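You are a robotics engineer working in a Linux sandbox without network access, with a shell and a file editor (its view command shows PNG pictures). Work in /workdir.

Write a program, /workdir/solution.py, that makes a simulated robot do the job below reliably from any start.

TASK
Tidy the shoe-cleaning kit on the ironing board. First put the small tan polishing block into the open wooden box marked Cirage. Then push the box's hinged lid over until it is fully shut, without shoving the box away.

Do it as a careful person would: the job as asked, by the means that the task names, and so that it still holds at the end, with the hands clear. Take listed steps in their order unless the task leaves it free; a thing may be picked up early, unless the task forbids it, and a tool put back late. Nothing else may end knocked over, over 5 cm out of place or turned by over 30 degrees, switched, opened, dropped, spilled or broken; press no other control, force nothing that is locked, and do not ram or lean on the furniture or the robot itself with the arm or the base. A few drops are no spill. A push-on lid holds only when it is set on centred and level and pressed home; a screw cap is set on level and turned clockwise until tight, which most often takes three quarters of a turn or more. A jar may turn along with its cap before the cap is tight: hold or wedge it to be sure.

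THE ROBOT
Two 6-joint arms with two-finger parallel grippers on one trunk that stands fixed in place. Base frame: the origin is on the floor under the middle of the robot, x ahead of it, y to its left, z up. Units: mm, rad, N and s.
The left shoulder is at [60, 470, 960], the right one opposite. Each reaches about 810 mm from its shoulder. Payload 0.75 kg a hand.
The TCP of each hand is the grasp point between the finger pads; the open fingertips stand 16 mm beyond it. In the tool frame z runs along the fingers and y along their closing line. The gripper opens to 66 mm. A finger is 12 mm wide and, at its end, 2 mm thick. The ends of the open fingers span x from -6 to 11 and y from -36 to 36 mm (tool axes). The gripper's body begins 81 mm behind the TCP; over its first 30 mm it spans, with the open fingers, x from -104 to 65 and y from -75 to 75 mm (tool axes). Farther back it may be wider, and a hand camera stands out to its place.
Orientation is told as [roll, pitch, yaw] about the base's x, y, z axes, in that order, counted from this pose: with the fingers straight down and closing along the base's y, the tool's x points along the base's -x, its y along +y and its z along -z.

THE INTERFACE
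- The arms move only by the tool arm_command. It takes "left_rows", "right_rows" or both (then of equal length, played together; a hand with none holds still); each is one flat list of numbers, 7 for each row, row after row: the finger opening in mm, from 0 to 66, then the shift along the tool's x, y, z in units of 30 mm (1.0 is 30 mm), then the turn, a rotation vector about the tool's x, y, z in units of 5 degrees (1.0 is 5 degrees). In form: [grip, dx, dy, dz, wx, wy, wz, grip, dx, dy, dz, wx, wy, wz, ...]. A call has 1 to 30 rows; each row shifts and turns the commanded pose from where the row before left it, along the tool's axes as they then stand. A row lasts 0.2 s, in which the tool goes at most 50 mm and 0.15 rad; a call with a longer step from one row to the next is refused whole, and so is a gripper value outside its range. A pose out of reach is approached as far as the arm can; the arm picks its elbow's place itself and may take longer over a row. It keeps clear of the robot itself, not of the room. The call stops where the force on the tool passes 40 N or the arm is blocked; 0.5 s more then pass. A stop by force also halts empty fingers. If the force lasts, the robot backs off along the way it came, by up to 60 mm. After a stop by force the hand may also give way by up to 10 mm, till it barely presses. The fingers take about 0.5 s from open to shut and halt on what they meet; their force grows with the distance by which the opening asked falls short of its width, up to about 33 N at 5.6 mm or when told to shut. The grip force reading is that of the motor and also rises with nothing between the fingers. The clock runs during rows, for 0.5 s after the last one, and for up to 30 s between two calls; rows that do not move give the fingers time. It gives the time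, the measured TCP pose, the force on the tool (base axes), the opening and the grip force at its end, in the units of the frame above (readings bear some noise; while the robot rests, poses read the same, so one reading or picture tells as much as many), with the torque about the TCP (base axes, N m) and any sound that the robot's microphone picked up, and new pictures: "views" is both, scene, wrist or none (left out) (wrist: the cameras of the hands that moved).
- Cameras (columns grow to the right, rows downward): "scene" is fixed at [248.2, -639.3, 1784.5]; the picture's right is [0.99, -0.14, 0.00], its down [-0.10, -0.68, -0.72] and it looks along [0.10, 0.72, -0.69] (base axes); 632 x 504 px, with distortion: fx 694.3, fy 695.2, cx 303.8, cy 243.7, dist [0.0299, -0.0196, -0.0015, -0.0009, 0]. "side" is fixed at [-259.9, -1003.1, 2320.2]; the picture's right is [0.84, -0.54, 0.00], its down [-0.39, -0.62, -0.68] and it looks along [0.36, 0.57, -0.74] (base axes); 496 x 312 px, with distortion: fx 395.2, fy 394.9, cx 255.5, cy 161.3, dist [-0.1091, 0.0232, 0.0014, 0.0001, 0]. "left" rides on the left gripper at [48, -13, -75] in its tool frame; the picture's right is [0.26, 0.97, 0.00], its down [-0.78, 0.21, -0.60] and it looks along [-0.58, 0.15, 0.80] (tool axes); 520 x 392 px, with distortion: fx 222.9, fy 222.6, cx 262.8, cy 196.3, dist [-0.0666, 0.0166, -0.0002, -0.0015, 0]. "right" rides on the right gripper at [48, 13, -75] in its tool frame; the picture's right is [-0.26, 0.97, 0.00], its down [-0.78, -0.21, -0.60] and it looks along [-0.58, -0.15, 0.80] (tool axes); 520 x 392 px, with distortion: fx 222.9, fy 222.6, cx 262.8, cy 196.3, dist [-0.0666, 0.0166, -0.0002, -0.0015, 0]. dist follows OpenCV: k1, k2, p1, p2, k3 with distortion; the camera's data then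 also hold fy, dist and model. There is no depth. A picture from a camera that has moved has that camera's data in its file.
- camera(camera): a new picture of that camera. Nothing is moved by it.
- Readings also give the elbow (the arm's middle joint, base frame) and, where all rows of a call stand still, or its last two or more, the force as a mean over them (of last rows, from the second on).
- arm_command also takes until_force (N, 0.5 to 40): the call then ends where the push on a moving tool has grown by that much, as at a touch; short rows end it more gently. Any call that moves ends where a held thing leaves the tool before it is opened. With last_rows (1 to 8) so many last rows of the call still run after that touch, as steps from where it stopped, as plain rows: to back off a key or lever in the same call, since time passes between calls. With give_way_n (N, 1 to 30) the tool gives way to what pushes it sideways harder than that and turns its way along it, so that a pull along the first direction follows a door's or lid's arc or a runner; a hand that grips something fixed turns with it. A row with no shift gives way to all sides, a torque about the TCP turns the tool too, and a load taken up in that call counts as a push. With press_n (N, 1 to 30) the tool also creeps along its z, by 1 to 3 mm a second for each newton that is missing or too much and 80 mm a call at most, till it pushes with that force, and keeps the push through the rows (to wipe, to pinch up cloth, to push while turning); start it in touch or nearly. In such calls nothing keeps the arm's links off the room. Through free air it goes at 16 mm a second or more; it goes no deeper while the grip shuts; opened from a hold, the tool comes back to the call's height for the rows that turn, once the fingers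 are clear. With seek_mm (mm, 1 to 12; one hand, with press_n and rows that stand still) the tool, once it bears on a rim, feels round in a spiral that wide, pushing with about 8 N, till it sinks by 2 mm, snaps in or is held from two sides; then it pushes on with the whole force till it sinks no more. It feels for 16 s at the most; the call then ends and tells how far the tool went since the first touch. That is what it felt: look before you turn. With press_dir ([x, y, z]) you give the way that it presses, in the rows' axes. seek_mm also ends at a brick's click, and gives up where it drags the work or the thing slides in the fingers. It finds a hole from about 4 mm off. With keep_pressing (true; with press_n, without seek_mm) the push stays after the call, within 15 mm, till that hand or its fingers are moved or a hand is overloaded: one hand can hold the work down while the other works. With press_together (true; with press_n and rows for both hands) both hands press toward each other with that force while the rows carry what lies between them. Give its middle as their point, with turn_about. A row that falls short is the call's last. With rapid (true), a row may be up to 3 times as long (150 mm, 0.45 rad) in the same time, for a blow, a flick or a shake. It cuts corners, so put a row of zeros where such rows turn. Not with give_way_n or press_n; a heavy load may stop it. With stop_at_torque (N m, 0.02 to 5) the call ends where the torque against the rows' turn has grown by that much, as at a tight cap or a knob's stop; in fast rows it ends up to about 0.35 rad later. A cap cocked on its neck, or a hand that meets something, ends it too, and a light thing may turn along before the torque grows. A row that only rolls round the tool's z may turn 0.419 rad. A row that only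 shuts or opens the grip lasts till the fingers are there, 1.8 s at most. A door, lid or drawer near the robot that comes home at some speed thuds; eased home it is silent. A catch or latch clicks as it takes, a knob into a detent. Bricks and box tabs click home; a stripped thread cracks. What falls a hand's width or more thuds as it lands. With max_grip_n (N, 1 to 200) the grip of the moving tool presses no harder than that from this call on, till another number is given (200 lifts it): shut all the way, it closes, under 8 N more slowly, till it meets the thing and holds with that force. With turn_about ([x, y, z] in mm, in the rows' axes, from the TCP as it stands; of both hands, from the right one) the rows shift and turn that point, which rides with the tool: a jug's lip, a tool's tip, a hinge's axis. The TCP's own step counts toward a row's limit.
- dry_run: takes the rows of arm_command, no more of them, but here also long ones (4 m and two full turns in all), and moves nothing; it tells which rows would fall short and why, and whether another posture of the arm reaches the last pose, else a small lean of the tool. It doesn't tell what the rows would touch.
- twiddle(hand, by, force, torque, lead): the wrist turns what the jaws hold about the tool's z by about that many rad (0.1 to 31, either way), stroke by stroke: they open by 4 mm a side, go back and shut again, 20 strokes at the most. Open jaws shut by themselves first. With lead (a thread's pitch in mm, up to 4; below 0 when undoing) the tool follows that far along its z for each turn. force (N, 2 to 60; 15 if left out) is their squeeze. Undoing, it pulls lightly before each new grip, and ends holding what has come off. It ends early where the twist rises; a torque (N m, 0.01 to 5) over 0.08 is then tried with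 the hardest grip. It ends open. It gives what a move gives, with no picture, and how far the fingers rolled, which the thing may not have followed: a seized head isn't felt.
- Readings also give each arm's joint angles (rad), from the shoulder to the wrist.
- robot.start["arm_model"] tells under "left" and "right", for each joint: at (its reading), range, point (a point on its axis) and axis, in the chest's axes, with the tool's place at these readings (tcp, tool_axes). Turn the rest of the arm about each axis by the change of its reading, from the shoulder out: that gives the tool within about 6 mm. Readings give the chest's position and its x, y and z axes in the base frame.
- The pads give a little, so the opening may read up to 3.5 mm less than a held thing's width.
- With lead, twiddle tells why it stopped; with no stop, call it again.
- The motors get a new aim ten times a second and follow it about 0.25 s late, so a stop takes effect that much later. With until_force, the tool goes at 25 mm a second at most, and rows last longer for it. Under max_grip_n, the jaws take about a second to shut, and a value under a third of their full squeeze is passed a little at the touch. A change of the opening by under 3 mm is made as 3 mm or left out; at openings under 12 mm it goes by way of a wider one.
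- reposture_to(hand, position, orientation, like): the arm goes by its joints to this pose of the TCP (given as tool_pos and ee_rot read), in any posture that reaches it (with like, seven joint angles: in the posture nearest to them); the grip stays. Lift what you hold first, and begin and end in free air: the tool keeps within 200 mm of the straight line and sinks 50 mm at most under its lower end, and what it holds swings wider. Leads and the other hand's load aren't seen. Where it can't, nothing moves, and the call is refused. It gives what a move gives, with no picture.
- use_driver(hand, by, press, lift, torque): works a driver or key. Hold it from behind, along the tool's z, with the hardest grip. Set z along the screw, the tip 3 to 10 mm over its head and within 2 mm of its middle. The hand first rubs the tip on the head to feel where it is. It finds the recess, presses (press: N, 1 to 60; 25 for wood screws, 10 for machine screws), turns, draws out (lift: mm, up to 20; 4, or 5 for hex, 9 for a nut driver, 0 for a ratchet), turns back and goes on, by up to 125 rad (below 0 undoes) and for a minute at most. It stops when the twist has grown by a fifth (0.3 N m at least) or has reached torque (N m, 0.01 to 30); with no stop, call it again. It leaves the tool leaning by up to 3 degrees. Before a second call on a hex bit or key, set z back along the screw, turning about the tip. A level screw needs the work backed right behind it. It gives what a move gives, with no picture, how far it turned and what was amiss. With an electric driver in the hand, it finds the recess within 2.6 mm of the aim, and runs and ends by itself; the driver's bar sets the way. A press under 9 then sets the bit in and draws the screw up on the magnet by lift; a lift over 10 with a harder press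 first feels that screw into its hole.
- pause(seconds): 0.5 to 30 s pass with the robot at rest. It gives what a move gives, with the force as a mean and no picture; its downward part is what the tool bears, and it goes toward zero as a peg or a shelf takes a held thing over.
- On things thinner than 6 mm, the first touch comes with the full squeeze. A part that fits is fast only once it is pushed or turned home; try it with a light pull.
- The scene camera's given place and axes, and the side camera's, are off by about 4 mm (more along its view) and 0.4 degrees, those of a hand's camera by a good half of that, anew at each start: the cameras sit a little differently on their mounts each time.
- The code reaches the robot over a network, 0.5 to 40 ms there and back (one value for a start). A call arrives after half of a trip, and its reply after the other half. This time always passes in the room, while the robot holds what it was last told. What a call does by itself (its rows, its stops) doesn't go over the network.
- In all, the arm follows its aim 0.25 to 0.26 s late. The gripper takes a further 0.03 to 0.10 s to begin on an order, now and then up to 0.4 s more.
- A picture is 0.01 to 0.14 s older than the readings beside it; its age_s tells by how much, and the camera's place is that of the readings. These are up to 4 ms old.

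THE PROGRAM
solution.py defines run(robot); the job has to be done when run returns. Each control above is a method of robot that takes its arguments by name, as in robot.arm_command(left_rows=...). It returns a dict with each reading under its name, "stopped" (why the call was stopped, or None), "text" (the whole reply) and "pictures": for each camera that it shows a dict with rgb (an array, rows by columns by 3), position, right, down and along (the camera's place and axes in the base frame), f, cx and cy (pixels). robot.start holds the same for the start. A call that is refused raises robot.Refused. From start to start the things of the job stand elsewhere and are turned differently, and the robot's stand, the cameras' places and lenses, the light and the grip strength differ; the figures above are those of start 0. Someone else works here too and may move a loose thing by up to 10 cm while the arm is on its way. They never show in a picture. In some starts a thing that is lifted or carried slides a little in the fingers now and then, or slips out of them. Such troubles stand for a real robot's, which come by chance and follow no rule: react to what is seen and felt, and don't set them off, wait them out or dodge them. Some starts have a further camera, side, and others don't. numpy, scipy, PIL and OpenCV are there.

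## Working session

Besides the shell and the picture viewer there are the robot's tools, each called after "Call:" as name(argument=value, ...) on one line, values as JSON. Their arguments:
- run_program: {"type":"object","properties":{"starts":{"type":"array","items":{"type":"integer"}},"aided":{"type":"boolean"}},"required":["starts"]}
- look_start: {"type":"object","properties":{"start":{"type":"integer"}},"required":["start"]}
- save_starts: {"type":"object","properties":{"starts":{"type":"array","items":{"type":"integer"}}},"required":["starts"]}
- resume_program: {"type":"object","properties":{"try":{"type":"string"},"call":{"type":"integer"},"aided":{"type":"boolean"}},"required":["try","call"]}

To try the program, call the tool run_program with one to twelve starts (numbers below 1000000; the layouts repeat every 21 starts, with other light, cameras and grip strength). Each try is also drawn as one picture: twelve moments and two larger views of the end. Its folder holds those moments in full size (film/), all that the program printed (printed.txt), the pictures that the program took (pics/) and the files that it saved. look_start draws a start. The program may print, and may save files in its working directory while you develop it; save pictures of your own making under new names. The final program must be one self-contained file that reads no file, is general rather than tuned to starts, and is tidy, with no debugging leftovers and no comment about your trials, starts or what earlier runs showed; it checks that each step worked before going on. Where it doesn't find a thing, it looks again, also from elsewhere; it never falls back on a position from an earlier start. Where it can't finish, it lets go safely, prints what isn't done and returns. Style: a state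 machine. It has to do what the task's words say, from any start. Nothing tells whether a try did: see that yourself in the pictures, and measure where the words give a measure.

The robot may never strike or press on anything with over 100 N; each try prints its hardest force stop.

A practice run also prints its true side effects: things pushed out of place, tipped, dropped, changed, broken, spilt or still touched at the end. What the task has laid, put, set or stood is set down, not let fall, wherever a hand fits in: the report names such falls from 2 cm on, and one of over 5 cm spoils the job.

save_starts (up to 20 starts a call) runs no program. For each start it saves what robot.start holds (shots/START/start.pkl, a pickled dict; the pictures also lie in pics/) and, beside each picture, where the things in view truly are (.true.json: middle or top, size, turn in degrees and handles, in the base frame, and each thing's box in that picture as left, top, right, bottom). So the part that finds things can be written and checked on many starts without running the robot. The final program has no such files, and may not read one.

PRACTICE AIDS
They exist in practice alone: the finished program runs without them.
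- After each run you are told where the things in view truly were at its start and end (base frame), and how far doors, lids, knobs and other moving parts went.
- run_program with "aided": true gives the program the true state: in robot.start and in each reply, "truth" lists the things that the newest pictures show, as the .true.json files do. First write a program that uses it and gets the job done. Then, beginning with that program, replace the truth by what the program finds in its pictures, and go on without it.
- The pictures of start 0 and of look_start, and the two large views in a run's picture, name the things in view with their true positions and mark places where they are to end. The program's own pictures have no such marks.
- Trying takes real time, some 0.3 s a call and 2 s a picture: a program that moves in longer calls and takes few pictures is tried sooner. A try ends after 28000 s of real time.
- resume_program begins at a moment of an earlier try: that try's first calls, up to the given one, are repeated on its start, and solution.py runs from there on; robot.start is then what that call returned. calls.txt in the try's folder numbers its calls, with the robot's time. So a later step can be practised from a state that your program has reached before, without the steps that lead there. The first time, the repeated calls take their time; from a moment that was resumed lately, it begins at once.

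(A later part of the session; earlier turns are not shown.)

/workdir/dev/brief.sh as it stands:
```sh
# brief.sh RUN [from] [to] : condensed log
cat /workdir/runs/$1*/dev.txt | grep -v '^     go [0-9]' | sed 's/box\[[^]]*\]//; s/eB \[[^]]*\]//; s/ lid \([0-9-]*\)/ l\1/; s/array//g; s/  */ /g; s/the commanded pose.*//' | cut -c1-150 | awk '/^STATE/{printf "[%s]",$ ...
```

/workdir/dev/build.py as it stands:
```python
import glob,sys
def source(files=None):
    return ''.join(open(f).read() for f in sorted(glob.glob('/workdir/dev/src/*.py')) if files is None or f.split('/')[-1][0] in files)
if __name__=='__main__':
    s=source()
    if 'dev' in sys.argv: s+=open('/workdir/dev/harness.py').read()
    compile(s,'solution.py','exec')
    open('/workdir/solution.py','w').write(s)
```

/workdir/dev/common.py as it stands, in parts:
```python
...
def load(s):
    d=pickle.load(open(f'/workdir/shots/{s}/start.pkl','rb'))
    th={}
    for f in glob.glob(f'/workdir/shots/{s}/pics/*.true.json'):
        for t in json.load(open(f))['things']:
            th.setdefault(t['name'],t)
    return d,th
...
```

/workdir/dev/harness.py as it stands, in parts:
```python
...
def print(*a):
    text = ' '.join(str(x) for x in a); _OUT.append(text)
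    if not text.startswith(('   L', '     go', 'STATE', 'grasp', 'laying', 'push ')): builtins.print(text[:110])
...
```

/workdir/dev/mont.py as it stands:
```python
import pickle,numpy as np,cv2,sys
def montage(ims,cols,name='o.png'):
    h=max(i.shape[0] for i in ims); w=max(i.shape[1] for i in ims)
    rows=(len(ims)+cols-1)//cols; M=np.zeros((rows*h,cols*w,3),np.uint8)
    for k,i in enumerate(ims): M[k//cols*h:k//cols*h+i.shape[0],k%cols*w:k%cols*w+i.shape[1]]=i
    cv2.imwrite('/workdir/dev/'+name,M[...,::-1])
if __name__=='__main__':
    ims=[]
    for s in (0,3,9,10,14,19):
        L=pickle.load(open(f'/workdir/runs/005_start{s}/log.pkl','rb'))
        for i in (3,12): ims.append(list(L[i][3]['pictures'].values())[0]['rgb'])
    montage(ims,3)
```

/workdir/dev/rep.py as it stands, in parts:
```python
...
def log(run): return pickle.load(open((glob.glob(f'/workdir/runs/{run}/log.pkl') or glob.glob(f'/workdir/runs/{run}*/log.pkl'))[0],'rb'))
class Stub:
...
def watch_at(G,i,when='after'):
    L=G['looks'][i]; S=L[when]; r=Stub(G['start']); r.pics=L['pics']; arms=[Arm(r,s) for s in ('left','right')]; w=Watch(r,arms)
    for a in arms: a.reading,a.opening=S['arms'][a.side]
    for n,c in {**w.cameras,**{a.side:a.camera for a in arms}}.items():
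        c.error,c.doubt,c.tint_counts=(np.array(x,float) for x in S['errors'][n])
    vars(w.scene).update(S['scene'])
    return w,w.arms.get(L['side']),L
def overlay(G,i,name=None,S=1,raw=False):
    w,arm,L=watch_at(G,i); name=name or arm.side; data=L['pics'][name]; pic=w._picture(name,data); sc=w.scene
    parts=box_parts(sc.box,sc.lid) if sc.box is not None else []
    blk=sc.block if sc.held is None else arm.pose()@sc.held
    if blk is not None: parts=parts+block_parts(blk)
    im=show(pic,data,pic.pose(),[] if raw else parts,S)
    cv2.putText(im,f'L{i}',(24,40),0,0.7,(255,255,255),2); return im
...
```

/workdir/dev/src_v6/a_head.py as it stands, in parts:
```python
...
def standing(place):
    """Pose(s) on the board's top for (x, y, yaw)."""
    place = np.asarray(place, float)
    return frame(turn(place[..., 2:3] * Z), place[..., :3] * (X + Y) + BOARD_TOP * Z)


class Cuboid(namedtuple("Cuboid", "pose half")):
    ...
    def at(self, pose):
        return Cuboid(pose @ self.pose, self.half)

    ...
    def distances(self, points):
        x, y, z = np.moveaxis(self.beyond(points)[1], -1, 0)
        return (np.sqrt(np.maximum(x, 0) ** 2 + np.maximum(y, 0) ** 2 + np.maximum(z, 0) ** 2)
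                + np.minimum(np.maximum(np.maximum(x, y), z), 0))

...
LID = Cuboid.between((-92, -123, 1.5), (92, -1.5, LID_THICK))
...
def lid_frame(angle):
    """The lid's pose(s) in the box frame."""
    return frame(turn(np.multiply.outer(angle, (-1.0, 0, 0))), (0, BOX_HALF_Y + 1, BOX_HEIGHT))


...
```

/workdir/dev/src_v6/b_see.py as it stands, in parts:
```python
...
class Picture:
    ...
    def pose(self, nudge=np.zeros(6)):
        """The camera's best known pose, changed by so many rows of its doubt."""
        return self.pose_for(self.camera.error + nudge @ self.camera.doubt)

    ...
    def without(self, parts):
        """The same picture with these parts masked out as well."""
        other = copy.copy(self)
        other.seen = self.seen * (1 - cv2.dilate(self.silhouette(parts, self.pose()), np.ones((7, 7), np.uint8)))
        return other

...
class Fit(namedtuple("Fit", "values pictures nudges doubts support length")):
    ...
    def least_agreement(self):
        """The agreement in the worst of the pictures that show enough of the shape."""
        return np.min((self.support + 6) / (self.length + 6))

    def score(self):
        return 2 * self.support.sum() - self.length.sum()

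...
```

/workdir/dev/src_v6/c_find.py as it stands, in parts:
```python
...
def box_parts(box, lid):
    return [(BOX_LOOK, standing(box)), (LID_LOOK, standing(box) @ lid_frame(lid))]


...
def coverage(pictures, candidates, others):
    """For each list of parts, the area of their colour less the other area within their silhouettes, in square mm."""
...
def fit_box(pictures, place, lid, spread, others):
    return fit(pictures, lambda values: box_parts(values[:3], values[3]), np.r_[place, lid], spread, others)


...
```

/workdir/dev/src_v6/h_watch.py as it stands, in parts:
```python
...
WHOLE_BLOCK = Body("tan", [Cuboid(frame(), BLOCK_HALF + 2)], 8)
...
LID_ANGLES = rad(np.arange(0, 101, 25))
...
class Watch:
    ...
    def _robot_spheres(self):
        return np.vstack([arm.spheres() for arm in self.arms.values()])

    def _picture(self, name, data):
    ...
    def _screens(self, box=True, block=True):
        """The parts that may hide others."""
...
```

View /workdir/runs/023_start609/film.png

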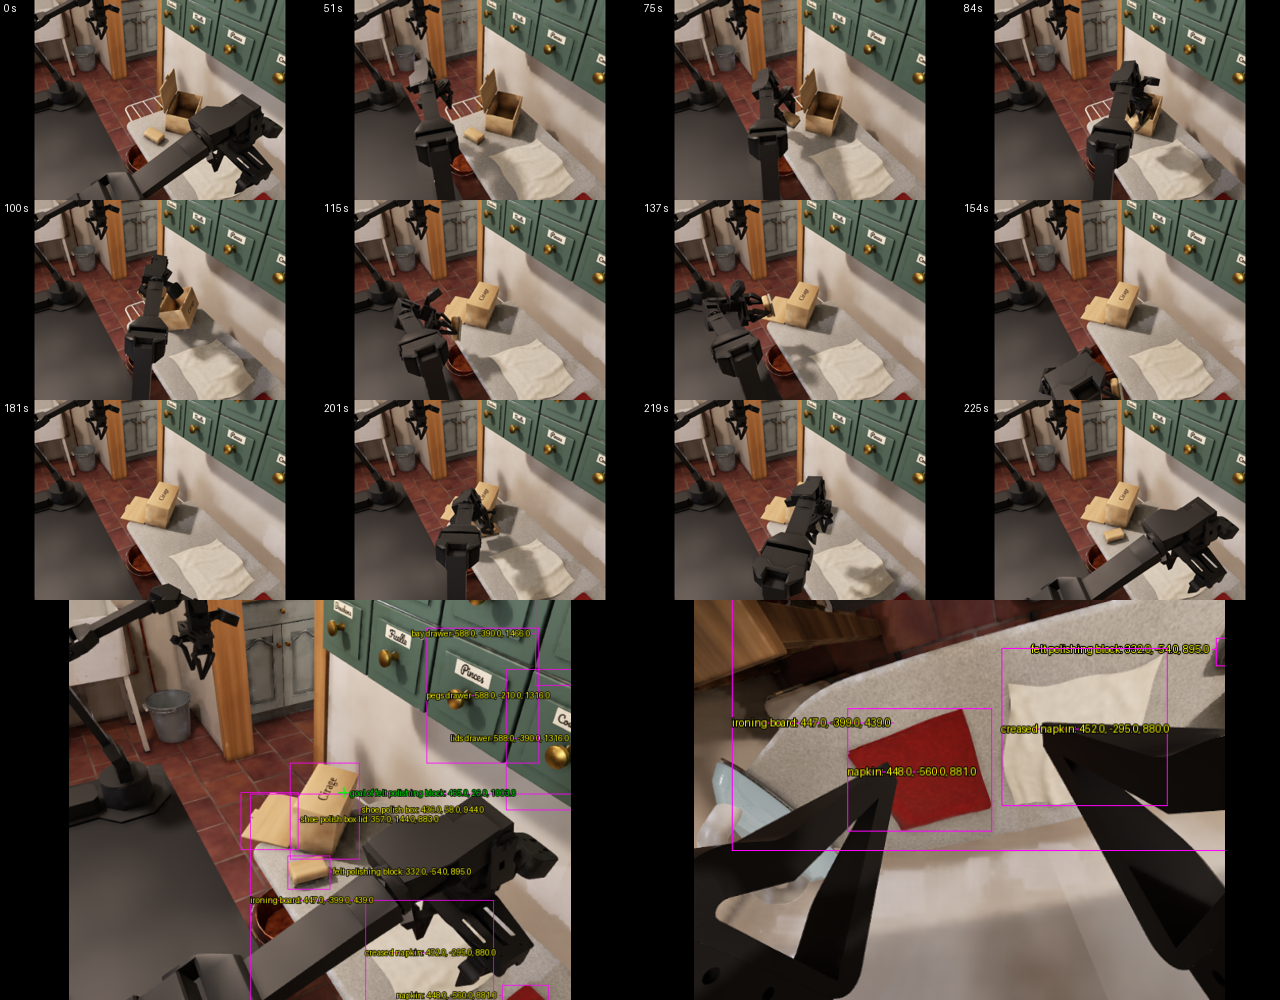

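```bash
cd /workdir/dev; cat rep.py; cat t_rep.py; grep -n "L1[2-6] " ../runs/023_start609/dev.txt
```

```text
# replay helpers: rebuild a Watch as it stood before/after a look of a logged try
FILES='abcdefghi'
exec(open('/workdir/dev/lib.py').read())
import glob
def log(run): return pickle.load(open((glob.glob(f'/workdir/runs/{run}/log.pkl') or glob.glob(f'/workdir/runs/{run}*/log.pkl'))[0],'rb'))
class Stub:
    def __init__(s,start): s.start=start; s.pics={}
    def camera(s,camera): return {'pictures':{camera:s.pics[camera]}}
def watch_at(G,i,when='after'):
    L=G['looks'][i]; S=L[when]; r=Stub(G['start']); r.pics=L['pics']; arms=[Arm(r,s) for s in ('left','right')]; w=Watch(r,arms)
    for a in arms: a.reading,a.opening=S['arms'][a.side]
    for n,c in {**w.cameras,**{a.side:a.camera for a in arms}}.items():
        c.error,c.doubt,c.tint_counts=(np.array(x,float) for x in S['errors'][n])
    vars(w.scene).update(S['scene'])
    return w,w.arms.get(L['side']),L
def overlay(G,i,name=None,S=1,raw=False):
    w,arm,L=watch_at(G,i); name=name or arm.side; data=L['pics'][name]; pic=w._picture(name,data); sc=w.scene
    parts=box_parts(sc.box,sc.lid) if sc.box is not None else []
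    blk=sc.block if sc.held is None else arm.pose()@sc.held
    if blk is not None: parts=parts+block_parts(blk)
    im=show(pic,data,pic.pose(),[] if raw else parts,S)
    cv2.putText(im,f'L{i}',(24,40),0,0.7,(255,255,255),2); return im
if __name__=='__main__':
    G=log(sys.argv[1]); idx=eval(sys.argv[2]); name=sys.argv[3] if len(sys.argv)>3 and sys.argv[3]!='-' else None
    montage([overlay(G,i,name) for i in idx],int(sys.argv[4]) if len(sys.argv)>4 else 3)
# replay logged looks with the present code; MOVE shifts the believed box first
from rep import *
import os
part=int(sys.argv[1]); mode=sys.argv[2]; rng=np.random.default_rng(part)
runs=[os.path.basename(p) for p in sorted(sum([glob.glob(f'/workdir/runs/{n}_*') for n in ('011','013','014','015','017')],[]))][part::2]
bad=n=ns=0; ts=[]; _f=find_box
def find_box(*a):
    global ns; ns+=1; return _f(*a)
for r in runs:
    G=log(r)
    if r.endswith(('511','207','209')): continue
    import re
    lines=[l for l in open(f'/workdir/runs/{r}/dev.txt') if l.startswith('   L')]
    def least(l):
        m=re.search(r'box\[([^]]*)\]',l); return 0 if not m else min((float(x.split(':')[0])+6)/(float(x.split(':')[1])+6) for x in m.group(1).split('/'))
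    idx=[i for i in range(1,len(G['looks'])) if least(lines[i])<0.76] if mode=='same' else rng.choice(np.arange(1,len(G['looks'])-3),4,replace=False)
    for i in idx:
        good=G['looks'][i]['after']['scene']
        w,arm,L=watch_at(G,i,'before'); sc=w.scene
        if mode!='same': a=rng.uniform(0,7); sc.box=sc.box+np.r_[rng.uniform(25,100)*np.array([np.cos(a),np.sin(a)]),rng.uniform(-.3,.3)]
        t=time.time(); w.look(arm,doubt_lid=L['state']=='check_lid'); ts.append(time.time()-t); e=moved_by(standing(sc.box),standing(good['box'])); n+=1
        d=moved_by(arm.pose(),arm.model.tool(arm.reading+L['after']['errors'][arm.side][0]))
        if e>8 or d>8 or not w.sees_box or abs(sc.lid-good['lid'])>.1: bad+=1; print(r,i,L['state'],'err %.0f hand %.0f lid %.0f/%.0f'%(e,d,np.degrees(sc.lid),np.degrees(good['lid'])),w.sees_box,flush=True)
print(bad,'of',n,'searches',ns,'time %.1f'%np.mean(ts))
36:   L12 c37 t87 box[4:4/35:36] lid 101 eB [ 2.6  5.8 -0.3] tl 100 eK [-0.8 -1.9 -0.8] tilt 29/31 held [ 0.8  3.  10.7] w 49.0 d 1.2 F 12
38:   L13 c40 t90 box[33:36/32:40] lid 105 eB [ 1.6  6.1 -0.1] tl 100 eK [ 0.7 -1.4 -0.3] tilt 29/31 held [0.4 2.4 8.8] w 49.0 d 2.9 F 26
40:   L14 c43 t92 box[86:96/22:23] lid -3 eB [ 4.3  8.6 -0.1] tl 100 eK [-2.  -1.7  7.9] tilt 26/26 held [0.4 2.4 8.8] w 49.0 d 8.5 F 21
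44:   L15 c45 t92 box[86:95/23:24] lid -2 eB [4.5 9.1 0. ] tl 100 eK [-3.  -1.   8.8] tilt 26/26 held [0.4 2.4 8.8] w 49.0 d 1.2 F 21
48:   L16 c48 t96 box[15:29/29:35] lid 4 eB [8.6 6.3 0.7] tl 105 eK [-2.6  3.6  9.1] tilt 21/20 held [0.4 2.4 8.8] w 49.0 d 1.8 F 20
```

```bash
cd /workdir/dev; cat > v1.py <<'E'
from rep import *
G=log('023_start609')
montage([overlay(G,i,n) for n in (None,'scene') for i in (12,13,14)],3)
E
OMP_NUM_THREADS=1 python v1.py; cat lib.py | head -60
```

```text
import pickle,sys,time
from build import source
exec(source(globals().get('FILES','abcd'))); exec(open('/workdir/dev/truth.py').read())
from common import load
from mont import montage
np.set_printoptions(precision=1,suppress=True,linewidth=200)
DOWN=np.diag([-1.,1,-1])
def tool_of(d,side): return frame(Rotation.from_euler('xyz',d[side+'_ee_rot']).as_matrix()@DOWN,d[side+'_tool_pos'])
def show(pic,data,pose,parts,S=1,col=(0,255,0),others=()):
    lens=np.array([[data['f'],0,data['cx']],[0,data['fy'],data['cy']],[0,0,1]]); ideal=lens.copy(); ideal[:2,2]=pic.centre
    maps=cv2.initUndistortRectifyMap(lens,np.array(data['dist'],float),None,ideal,pic.size,cv2.CV_32FC1)
    im=cv2.remap(data['rgb'],*maps,cv2.INTER_LINEAR); im[...,2][pic.seen==0]=np.maximum(im[...,2][pic.seen==0],90)
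    im=cv2.resize(im,None,fx=S,fy=S,interpolation=cv2.INTER_CUBIC)
    if not parts: return im
    ix,nn,ly=contours(pic,pose,parts,list(others)); P=edge_points(parts)[ix]
    for (u,v),l in zip((pic.project(P,pose)+.5)*S-.5,ly):
        cv2.circle(im,(int(u*4),int(v*4)),4,(0,255,255) if l=='light' else col,-1,cv2.LINE_AA,2)
    return im
def robot_spheres(st,d):
    out=[]
    for side in ('left','right'):
        m=ArmModel(st,side); links,cen,r=m.body(d[side+'_grip_width']); L=m.links(np.array(d[side+'_joint angles'])[m.joints])[0,links]
        out.append(np.c_[(L[:,:3,:3]@cen[...,None])[...,0]+L[:,:3,3],r+12])
    return np.vstack(out)
FS=[2.5,2.5,2.5,.003,.003,.003]
def fixed_pics(st,d,names):
    sp=robot_spheres(st,d)
    return [Picture(d['pictures'][n],Camera(FS),lambda e,n=n:nudged(given_pose(d['pictures'][n]),e),sp) for n in names if n in d['pictures']]
def wrap(a,p=2*np.pi): return (a+p/2)%p-p/2
def hand_pic(st,d,side,cam=None):
    cam=cam or Camera((.012,.012,.012,.045,.035,.05))
    m=ArmModel(st,side); q=np.array(d[side+'_joint angles'])[m.joints]; tool=m.tool(q+cam.error)
    h=hand_spheres(d[side+'_grip_width'],m.camera[1])[:30]; sp=np.c_[apply(tool,h[:,:3]),h[:,3]+3]
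    mount=inverse(m.tool(q))@given_pose(d['pictures'][side])
    return Picture(d['pictures'][side],cam,lambda e:m.tool(q+e)@mount,sp)
```

```bash
cd /workdir/dev; cat mont.py
```

```text
import pickle,numpy as np,cv2,sys
def montage(ims,cols,name='o.png'):
    h=max(i.shape[0] for i in ims); w=max(i.shape[1] for i in ims)
    rows=(len(ims)+cols-1)//cols; M=np.zeros((rows*h,cols*w,3),np.uint8)
    for k,i in enumerate(ims): M[k//cols*h:k//cols*h+i.shape[0],k%cols*w:k%cols*w+i.shape[1]]=i
    cv2.imwrite('/workdir/dev/'+name,M[...,::-1])
if __name__=='__main__':
    ims=[]
    for s in (0,3,9,10,14,19):
        L=pickle.load(open(f'/workdir/runs/005_start{s}/log.pkl','rb'))
        for i in (3,12): ims.append(list(L[i][3]['pictures'].values())[0]['rgb'])
    montage(ims,3)
```

View /workdir/dev/o.png

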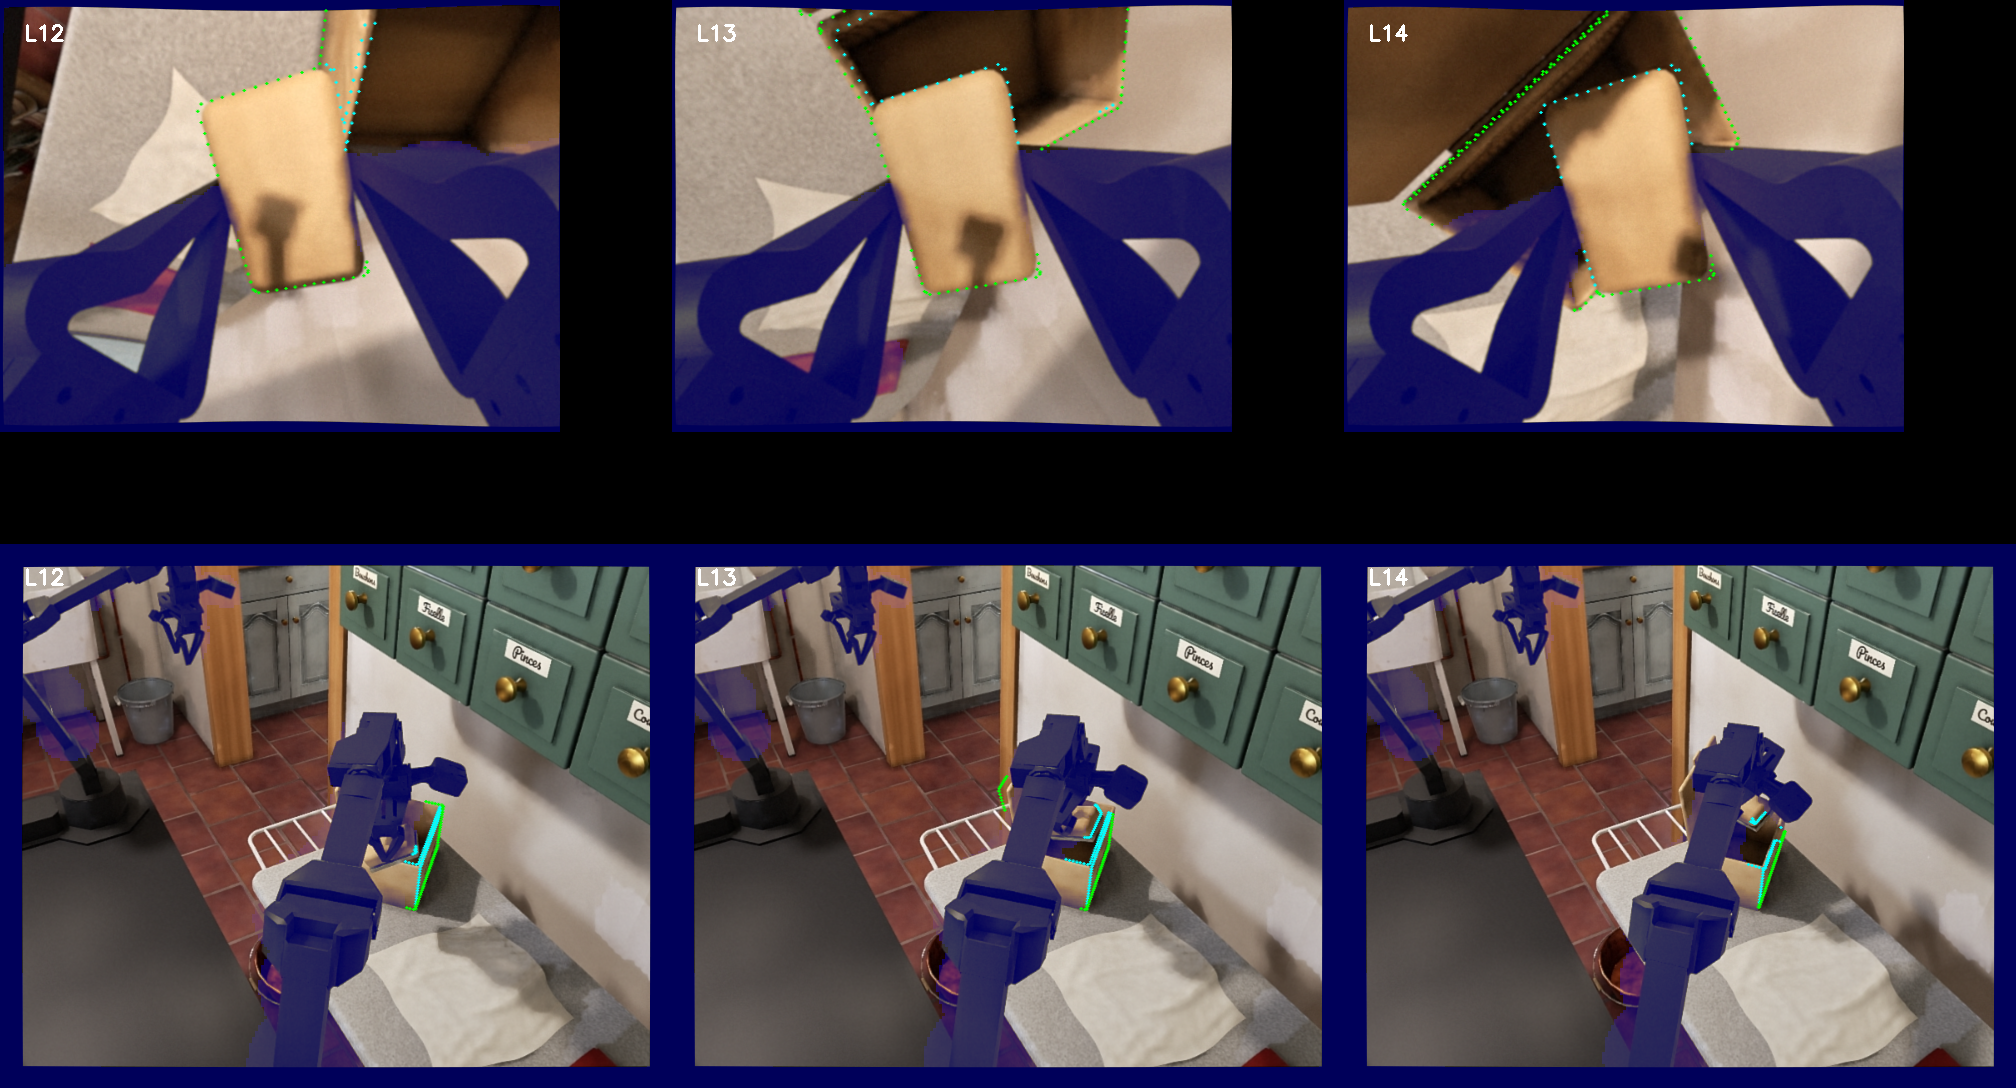

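```bash
cd /workdir/dev; cat > t_swing.py <<'E'
# for logged looks (scene + hand only, or with side): fits at the believed lid angle and at the others
from rep import *
import os
part=int(sys.argv[1]); side=sys.argv[2]=='side'
runs=[os.path.basename(p) for p in sorted(sum([glob.glob(f'/workdir/runs/{n}_*') for n in ('013','014','015','017','022','023')],[]))][part::2]
out=[]
for r in runs:
    if r=='017_start511': continue
    G=log(r)
    if side and 'side' not in G['start']['pictures']: continue
    if not side: G['start']['pictures'].pop('side',None)
    r0=Stub(G['start'])
    for i,L in enumerate(G['looks']):
        if i==0 or (r=='023_start609' and i>15): continue
        w,arm,L=watch_at(G,i,'before'); sc=w.scene
        if sc.box is None: continue
        tl=L['truth']['shoe polish box lid']['now']
        pics=[w._picture(n,L['pics'][n]) for n in [arm.side,*w.cameras]]
        if sc.held is not None: pics=[p.without([(WHOLE_BLOCK,arm.pose()@sc.held)]) for p in pics]
        others=w._screens(box=False)
        found=fit_box(pics,sc.box,sc.lid,(4,4,.02,.04),others)
        if found.least_agreement()>=0.85 and L['state'] not in('take_stock','check_lid') and i%4: continue
        fits=[found]+[fit_box(pics,sc.box,a,(4,4,.02,.2),others) for a in LID_ANGLES]
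        cen,rad_=np.split(w._robot_spheres(),[3],axis=1)
        rows=[]
        for f in fits:
            lid=LID.at(standing(f.values[:3])@lid_frame(f.values[3]))
            rows.append(dict(lid=np.degrees(f.values[3]),score=f.score(),sup=f.support,len=f.length,least=f.least_agreement(),clear=(lid.distances(cen)-rad_[:,0]).min(),
                 cov=[coverage([p],[box_parts(f.values[:3],f.values[3])],others)[0] for p in pics],
                 cov0=[coverage([p],[box_parts(found.values[:3],f.values[3])],others)[0] for p in pics]))
        out.append(dict(run=r,i=i,state=L['state'],tl=tl,before=np.degrees(sc.lid),stowed=sc.stowed,rows=rows))
    pickle.dump(out,open(f'swing_{sys.argv[2]}{part}.pkl','wb'))
E
export OMP_NUM_THREADS=1; (nohup python t_swing.py 0 noside > a.txt 2>&1 &) ; (nohup python t_swing.py 1 noside > b.txt 2>&1 &); sleep 240; cat a.txt b.txt; python -c "
import pickle
for p in (0,1):
    o=pickle.load(open(f'swing_noside{p}.pkl','rb')); print(len(o),o[-1]['run'])"; ls ../runs | grep -c '^0\(13\|14\|15\|17\|22\|23\)'; bash brief.sh 023_start612 | tail -22
```

```text
211 017_start500
187 015_start314
44
 L17 c54 t72 l101 tl 100 d 3.1 F 18
 go inside 0.87
[take_stock] L18 c56 t72 l101 tl 100 d 0.4 F 18
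[decide][plan_push]grasp right 7 [-44.6 91.5 -0.4 -0.6 -1.2 -0.3 0.6]
[push_lid] L19 c59 t77 l99 tl 100 d 1.1 F 16
 L20 c62 t81 l100 tl 100 d 6.3 F 22
 L21 c65 t83 l101 tl 100 d 2.8 F 23
 L22 c68 t85 l101 tl 100 d 2.2 F 3
 L23 c71 t87 l100 tl 100 d 1.9 F 7
 L24 c74 t89 l100 tl 100 d 0.6 F 7
 !! call 75 heard thud
[take_stock] L25 c77 t93 l100 tl -0 d 5.7 F 17
[decide][plan_push]grasp right 6 [-45.6 91.2 -0.4 -0.6 -1.2 -0.3 0.7]
[push_lid] L26 c80 t98 l-2 tl -0 d 5.2 F 15
 L27 c83 t102 l0 tl -0 d 2.7 F 18
 L28 c86 t103 l0 tl -0 d 1.9 F 7
[take_stock] L29 c89 t106 l0 tl -0 d 1.6 F 9
[decide][check_lid] L30 c92 t108 l1 tl -0 d 0.8 F 8
 L31 c95 t110 l-1 tl -0 d 1.4 F 9
 L32 c97 t110 l-1 tl -0 d 0.3 F 9
[finish]The block is in the box and the lis shut.
cpu 49 s, sim 110 s, looks 33
```

```bash
cd /workdir/dev; sleep 330; pgrep -fa t_swing; cat a.txt b.txt; cat > t_swing2.py <<'E'
import pickle,sys,numpy as np
np.set_printoptions(precision=0,suppress=True,linewidth=200)
o=sum([pickle.load(open(f'swing_{sys.argv[1]}{p}.pkl','rb')) for p in (0,1)],[])
print(len(o))
for e in o:
    f=e['rows'][0]; right=lambda r:abs(r['lid']-e['tl'])<12
    oth=[r for r in e['rows'][1:] if r['clear']>-4 and r['sup'].sum()>.9*f['sup'].sum() and abs(r['lid']-f['lid'])>12]
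    b=max(oth,key=lambda r:r['score'],default=None)
    sw=b is not None and b['score']>f['score']+.05*f['len'].sum()
    tag=None
    if right(f) and sw: tag='WRONG SWITCH'
    if not right(f): tag='right switch' if sw and right(b) else 'MISSED'
    if tag=='MISSED': b=max([r for r in e['rows'] if right(r)],key=lambda r:r['score'],default=None)
    if tag: print(tag,e['run'][4:],e['i'],e['state'],'true %.0f found %.0f least %.2f'%(e['tl'],f['lid'],f['least']), b and 'other %.0f dscore %.0f/%.0f sup %.2f clear %.0f'%(b['lid'],b['score']-f['score'],f['len'].sum(),b['sup'].sum()/f['sup'].sum(),b['clear']), b and 'dcov %s'%(np.subtract(b['cov0'],f['cov0'])/100))
E
python t_swing2.py noside
```

```text
1048
right switch start216 43 take_stock true -0 found 97 least 0.39 other 2 dscore 126/176 sup 1.57 clear 77 dcov [68.  1.]
WRONG SWITCH start230 18 carry_block true 100 found 101 least 0.83 other -11 dscore 9/144 sup 1.19 clear 197 dcov [ -2. -11.]
right switch start230 39 take_stock true -0 found 101 least 0.69 other 0 dscore 87/142 sup 1.57 clear 92 dcov [184.   4.]
right switch start241 31 take_stock true -0 found 101 least 0.49 other -1 dscore 129/247 sup 1.07 clear 43 dcov [248. 126.]
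right switch start300 47 take_stock true -0 found 97 least 0.49 other 2 dscore 110/227 sup 1.24 clear 78 dcov [22. -4.]
right switch start302 26 take_stock true -0 found 105 least 0.66 other 0 dscore 73/216 sup 1.04 clear 91 dcov [272.  74.]
right switch start304 25 take_stock true -0 found 98 least 0.43 other -0 dscore 163/326 sup 1.00 clear 78 dcov [261. 113.]
right switch start308 27 take_stock true -0 found 101 least 0.51 other -0 dscore 96/256 sup 1.03 clear 70 dcov [375. 179.]
WRONG SWITCH start315 12 carry_block true 100 found 100 least 0.92 other -2 dscore 11/68 sup 1.17 clear 49 dcov [-12.   0.]
right switch start315 29 take_stock true -0 found 107 least 0.66 other 1 dscore 73/184 sup 1.21 clear 90 dcov [152.  -4.]
right switch start500 31 take_stock true -0 found 101 least 0.41 other 0 dscore 228/387 sup 1.21 clear 75 dcov [313. 233.]
right switch start502 31 take_stock true -0 found 100 least 0.54 other -0 dscore 96/218 sup 0.98 clear 79 dcov [298.  43.]
right switch start504 33 take_stock true -0 found 104 least 0.62 other 1 dscore 115/248 sup 1.21 clear 87 dcov [125.  52.]
right switch start506 30 take_stock true -0 found 103 least 0.73 other 1 dscore 71/197 sup 1.19 clear 91 dcov [313.  84.]
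right switch start508 29 take_stock true -0 found 104 least 0.42 other 1 dscore 252/446 sup 1.03 clear 63 dcov [189. 226.]
right switch start510 39 take_stock true -0 found 97 least 0.53 other 1 dscore 99/231 sup 1.19 clear 80 dcov [39. -4.]
right switch start1001 27 take_stock true -0 found 103 least 0.55 other -0 dscore 80/237 sup 1.03 clear 71 dcov [371. 146.]
right switch start1021 29 take_stock true -0 found 101 least 0.60 other -0 dscore 65/204 sup 0.91 clear 78 dcov [285. 124.]
right switch start511 35 take_stock true -0 found 104 least 0.41 other -0 dscore 119/159 sup 1.56 clear 61 dcov [139. 116.]
WRONG SWITCH start608 20 carry_block true 100 found 99 least 0.85 other -2 dscore 8/130 sup 1.08 clear 47 dcov [-122.   -3.]
right switch start608 37 take_stock true -0 found 100 least 0.68 other 0 dscore 101/206 sup 1.34 clear 93 dcov [176.  25.]
right switch start610 47 take_stock true -0 found 101 least 0.39 other 1 dscore 196/368 sup 1.09 clear 80 dcov [496. 235.]
MISSED start612 25 take_stock true -0 found 100 least 0.53 other 1 dscore 50/153 sup 0.86 clear 76 dcov [300. 112.]
right switch start612 26 push_lid true -0 found 100 least 0.47 other -2 dscore 90/228 sup 0.90 clear 57 dcov [ 80. 164.]
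right switch start614 44 take_stock true -0 found 101 least 0.48 other 0 dscore 138/217 sup 1.48 clear 78 dcov [55. 24.]
WRONG SWITCH start237 20 take_block true 100 found 100 least 0.97 other -6 dscore 10/86 sup 1.15 clear 27 dcov [ 0. -2.]
WRONG SWITCH start237 32 carry_block true 101 found 101 least 0.98 other -5 dscore 4/27 sup 1.15 clear 94 dcov [ 0. -0.]
WRONG SWITCH start237 44 look_around true 101 found 100 least 0.95 other -6 dscore 7/113 sup 1.11 clear 57 dcov [ -4. -16.]
right switch start237 55 take_stock true -0 found 97 least 0.51 other 1 dscore 101/222 sup 1.19 clear 79 dcov [35. -3.]
WRONG SWITCH start251 52 back_off true 105 found 104 least 0.94 other -6 dscore 9/81 sup 1.17 clear 72 dcov [-5. -2.]
WRONG SWITCH start251 53 take_stock true 105 found 104 least 0.95 other -13 dscore 22/72 sup 1.34 clear 113 dcov [-0. -0.]
right switch start251 65 take_stock true -0 found 104 least 0.23 other 0 dscore 88/100 sup 1.94 clear 79 dcov [673.  -2.]
right switch start301 30 take_stock true -0 found 98 least 0.42 other -1 dscore 150/200 sup 1.49 clear 62 dcov [240. 125.]
WRONG SWITCH start303 12 carry_block true 100 found 100 least 0.97 other -5 dscore 7/23 sup 1.37 clear 85 dcov [ 0. -1.]
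right switch start303 38 take_stock true -0 found 96 least 0.48 other 0 dscore 113/199 sup 1.40 clear 88 dcov [45. -5.]
MISSED start307 25 take_stock true -0 found 101 least 0.60 other -0 dscore 61/187 sup 0.90 clear 78 dcov [280.  85.]
WRONG SWITCH start314 12 carry_block true 100 found 101 least 0.87 other -8 dscore 8/95 sup 1.22 clear 186 dcov [ -1. -13.]
right switch start314 31 take_stock true -0 found 101 least 0.69 other 0 dscore 88/128 sup 1.70 clear 91 dcov [174.  -2.]
right switch start335 30 take_stock true -0 found 100 least 0.69 other -0 dscore 100/182 sup 1.47 clear 95 dcov [216.   9.]
WRONG SWITCH start501 10 carry_block true 100 found 100 least 0.81 other -5 dscore 5/86 sup 1.09 clear 89 dcov [-3. -9.]
right switch start501 29 take_stock true -0 found 100 least 0.50 other -1 dscore 174/274 sup 1.32 clear 78 dcov [584.  65.]
WRONG SWITCH start503 25 look_around true 105 found 104 least 0.49 other -0 dscore 10/194 sup 0.99 clear 94 dcov [-68. -80.]
right switch start503 31 take_stock true -0 found 105 least 0.62 other 1 dscore 117/222 sup 1.35 clear 89 dcov [141.  55.]
right switch start505 40 take_stock true -0 found 99 least 0.45 other 0 dscore 144/314 sup 0.92 clear 73 dcov [301. 238.]
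right switch start507 24 take_stock true -0 found 100 least 0.61 other -0 dscore 65/192 sup 0.96 clear 74 dcov [297.  34.]
right switch start509 39 take_stock true -0 found 100 least 0.57 other -0 dscore 143/239 sup 1.43 clear 80 dcov [41. 17.]
right switch start1015 34 take_stock true -0 found 95 least 0.42 other -0 dscore 140/191 sup 1.46 clear 61 dcov [371. 117.]
right switch start1036 34 take_stock true -0 found 95 least 0.52 other 0 dscore 130/248 sup 1.32 clear 63 dcov [373. 113.]
WRONG SWITCH start1043 2 look_around true 100 found 103 least 0.54 other -3 dscore 78/254 sup 1.09 clear 212 dcov [53.  7.]
MISSED start1043 3 take_stock true 100 found -4 least 0.78 other 103 dscore -67/202 sup 0.94 clear 130 dcov [-52. -11.]
MISSED start1043 4 look_around true 100 found -7 least 0.67 other 103 dscore -27/166 sup 0.90 clear 128 dcov [ -0. -12.]
right switch start1043 5 take_stock true 100 found 2 least 0.74 other 100 dscore 37/142 sup 1.53 clear 283 dcov [-0. 53.]
right switch start1043 29 take_stock true -0 found 100 least 0.55 other -0 dscore 108/299 sup 1.03 clear 71 dcov [357. 157.]
WRONG SWITCH start609 13 carry_block true 100 found 105 least 0.83 other -1 dscore 10/76 sup 1.07 clear 46 dcov [-17. -11.]
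WRONG SWITCH start609 14 carry_block true 100 found 106 least 0.64 other -3 dscore 25/121 sup 1.12 clear 28 dcov [-345.  -24.]
MISSED start609 15 take_stock true 100 found -2 least 0.92 other 109 dscore -35/119 sup 0.87 clear 54 dcov [342.  24.]
right switch start611 34 take_stock true -0 found 101 least 0.66 other 1 dscore 86/202 sup 1.23 clear 90 dcov [355.  66.]
MISSED start613 29 take_stock true -0 found 101 least 0.26 other 0 dscore 185/349 sup 0.80 clear 61 dcov [140. 105.]
MISSED start613 30 look_around true -0 found 93 least 0.44 other 1 dscore 144/375 sup 0.75 clear 69 dcov [121. 103.]
right switch start613 31 look_around true -0 found 101 least 0.41 other 1 dscore 188/430 sup 0.91 clear 102 dcov [187. 109.]
right switch start615 46 take_stock true -0 found 97 least 0.53 other 1 dscore 100/237 sup 1.21 clear 80 dcov [31. -9.]
```

```bash
cd /workdir/dev; head -24 ../runs/023_start1043/dev.txt | cut -c1-170; cat > v1.py <<'E'
from rep import *
G=log('023_start1043')
ims=[overlay(G,i,n) for n in (None,'scene') for i in (1,2,4,5)]
montage([cv2.resize(i,None,fx=.75,fy=.75,interpolation=cv2.INTER_AREA) for i in ims],4)
E
OMP_NUM_THREADS=1 python v1.py
```

```text
STATE find_things
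   L0 c0 t0
STATE decide
STATE look_around
     go 90 mm, 1 calls, short 1.7
   L1 c3 t6 box[0:0/83:137] lid 103 eB [   2.    -7.7 -179. ] tl 100 d 0.0 F 6
     go 266 mm, 1 calls, short 0.4
   L2 c6 t11 box[72:93/85:110] lid -3 eB [   4.9   -6.2 -179.9] tl 100 d 18.5 F 8
STATE take_stock
   L3 c8 t11 box[72:92/84:110] lid -4 eB [  5.9  -6.4 179.7] tl 100 d 1.1 F 8
     go seek: stowed False block (array([351. , -32.4, 895. ]), array([0., 0., 1.])) None
STATE decide
STATE look_around
     go 276 mm, 1 calls, short 9.5
   L4 c11 t19 box[32:35/80:110] lid 1 blk[20:23/43:50] eB [ 6.6 -6.8 -1.2] tl 100 eK [ 2.1 -0.2  0. ] tilt 0/0 d 14.3 F 15
look_around: the box is not where it was
STATE take_stock
   L5 c13 t19 box[30:32/138:189] lid 100 blk[21:22/43:50] eB [ 6.2 -8.  -0.5] tl 100 eK [-1.1  0.1  0. ] tilt 0/0 d 1.1 F 15
STATE decide
STATE plan_grasp
grasp right 19 tight 2
STATE survey
     go 220 mm, 1 calls, short 3.4
   L6 c16 t35 box[157:200/138:188] lid 99 blk[62:66/43:50] eB [ 7.2 -8.3 -0.1] tl 100 eK [-1.  -0.6  0. ] tilt 0/0 d 5.8 F 7
```

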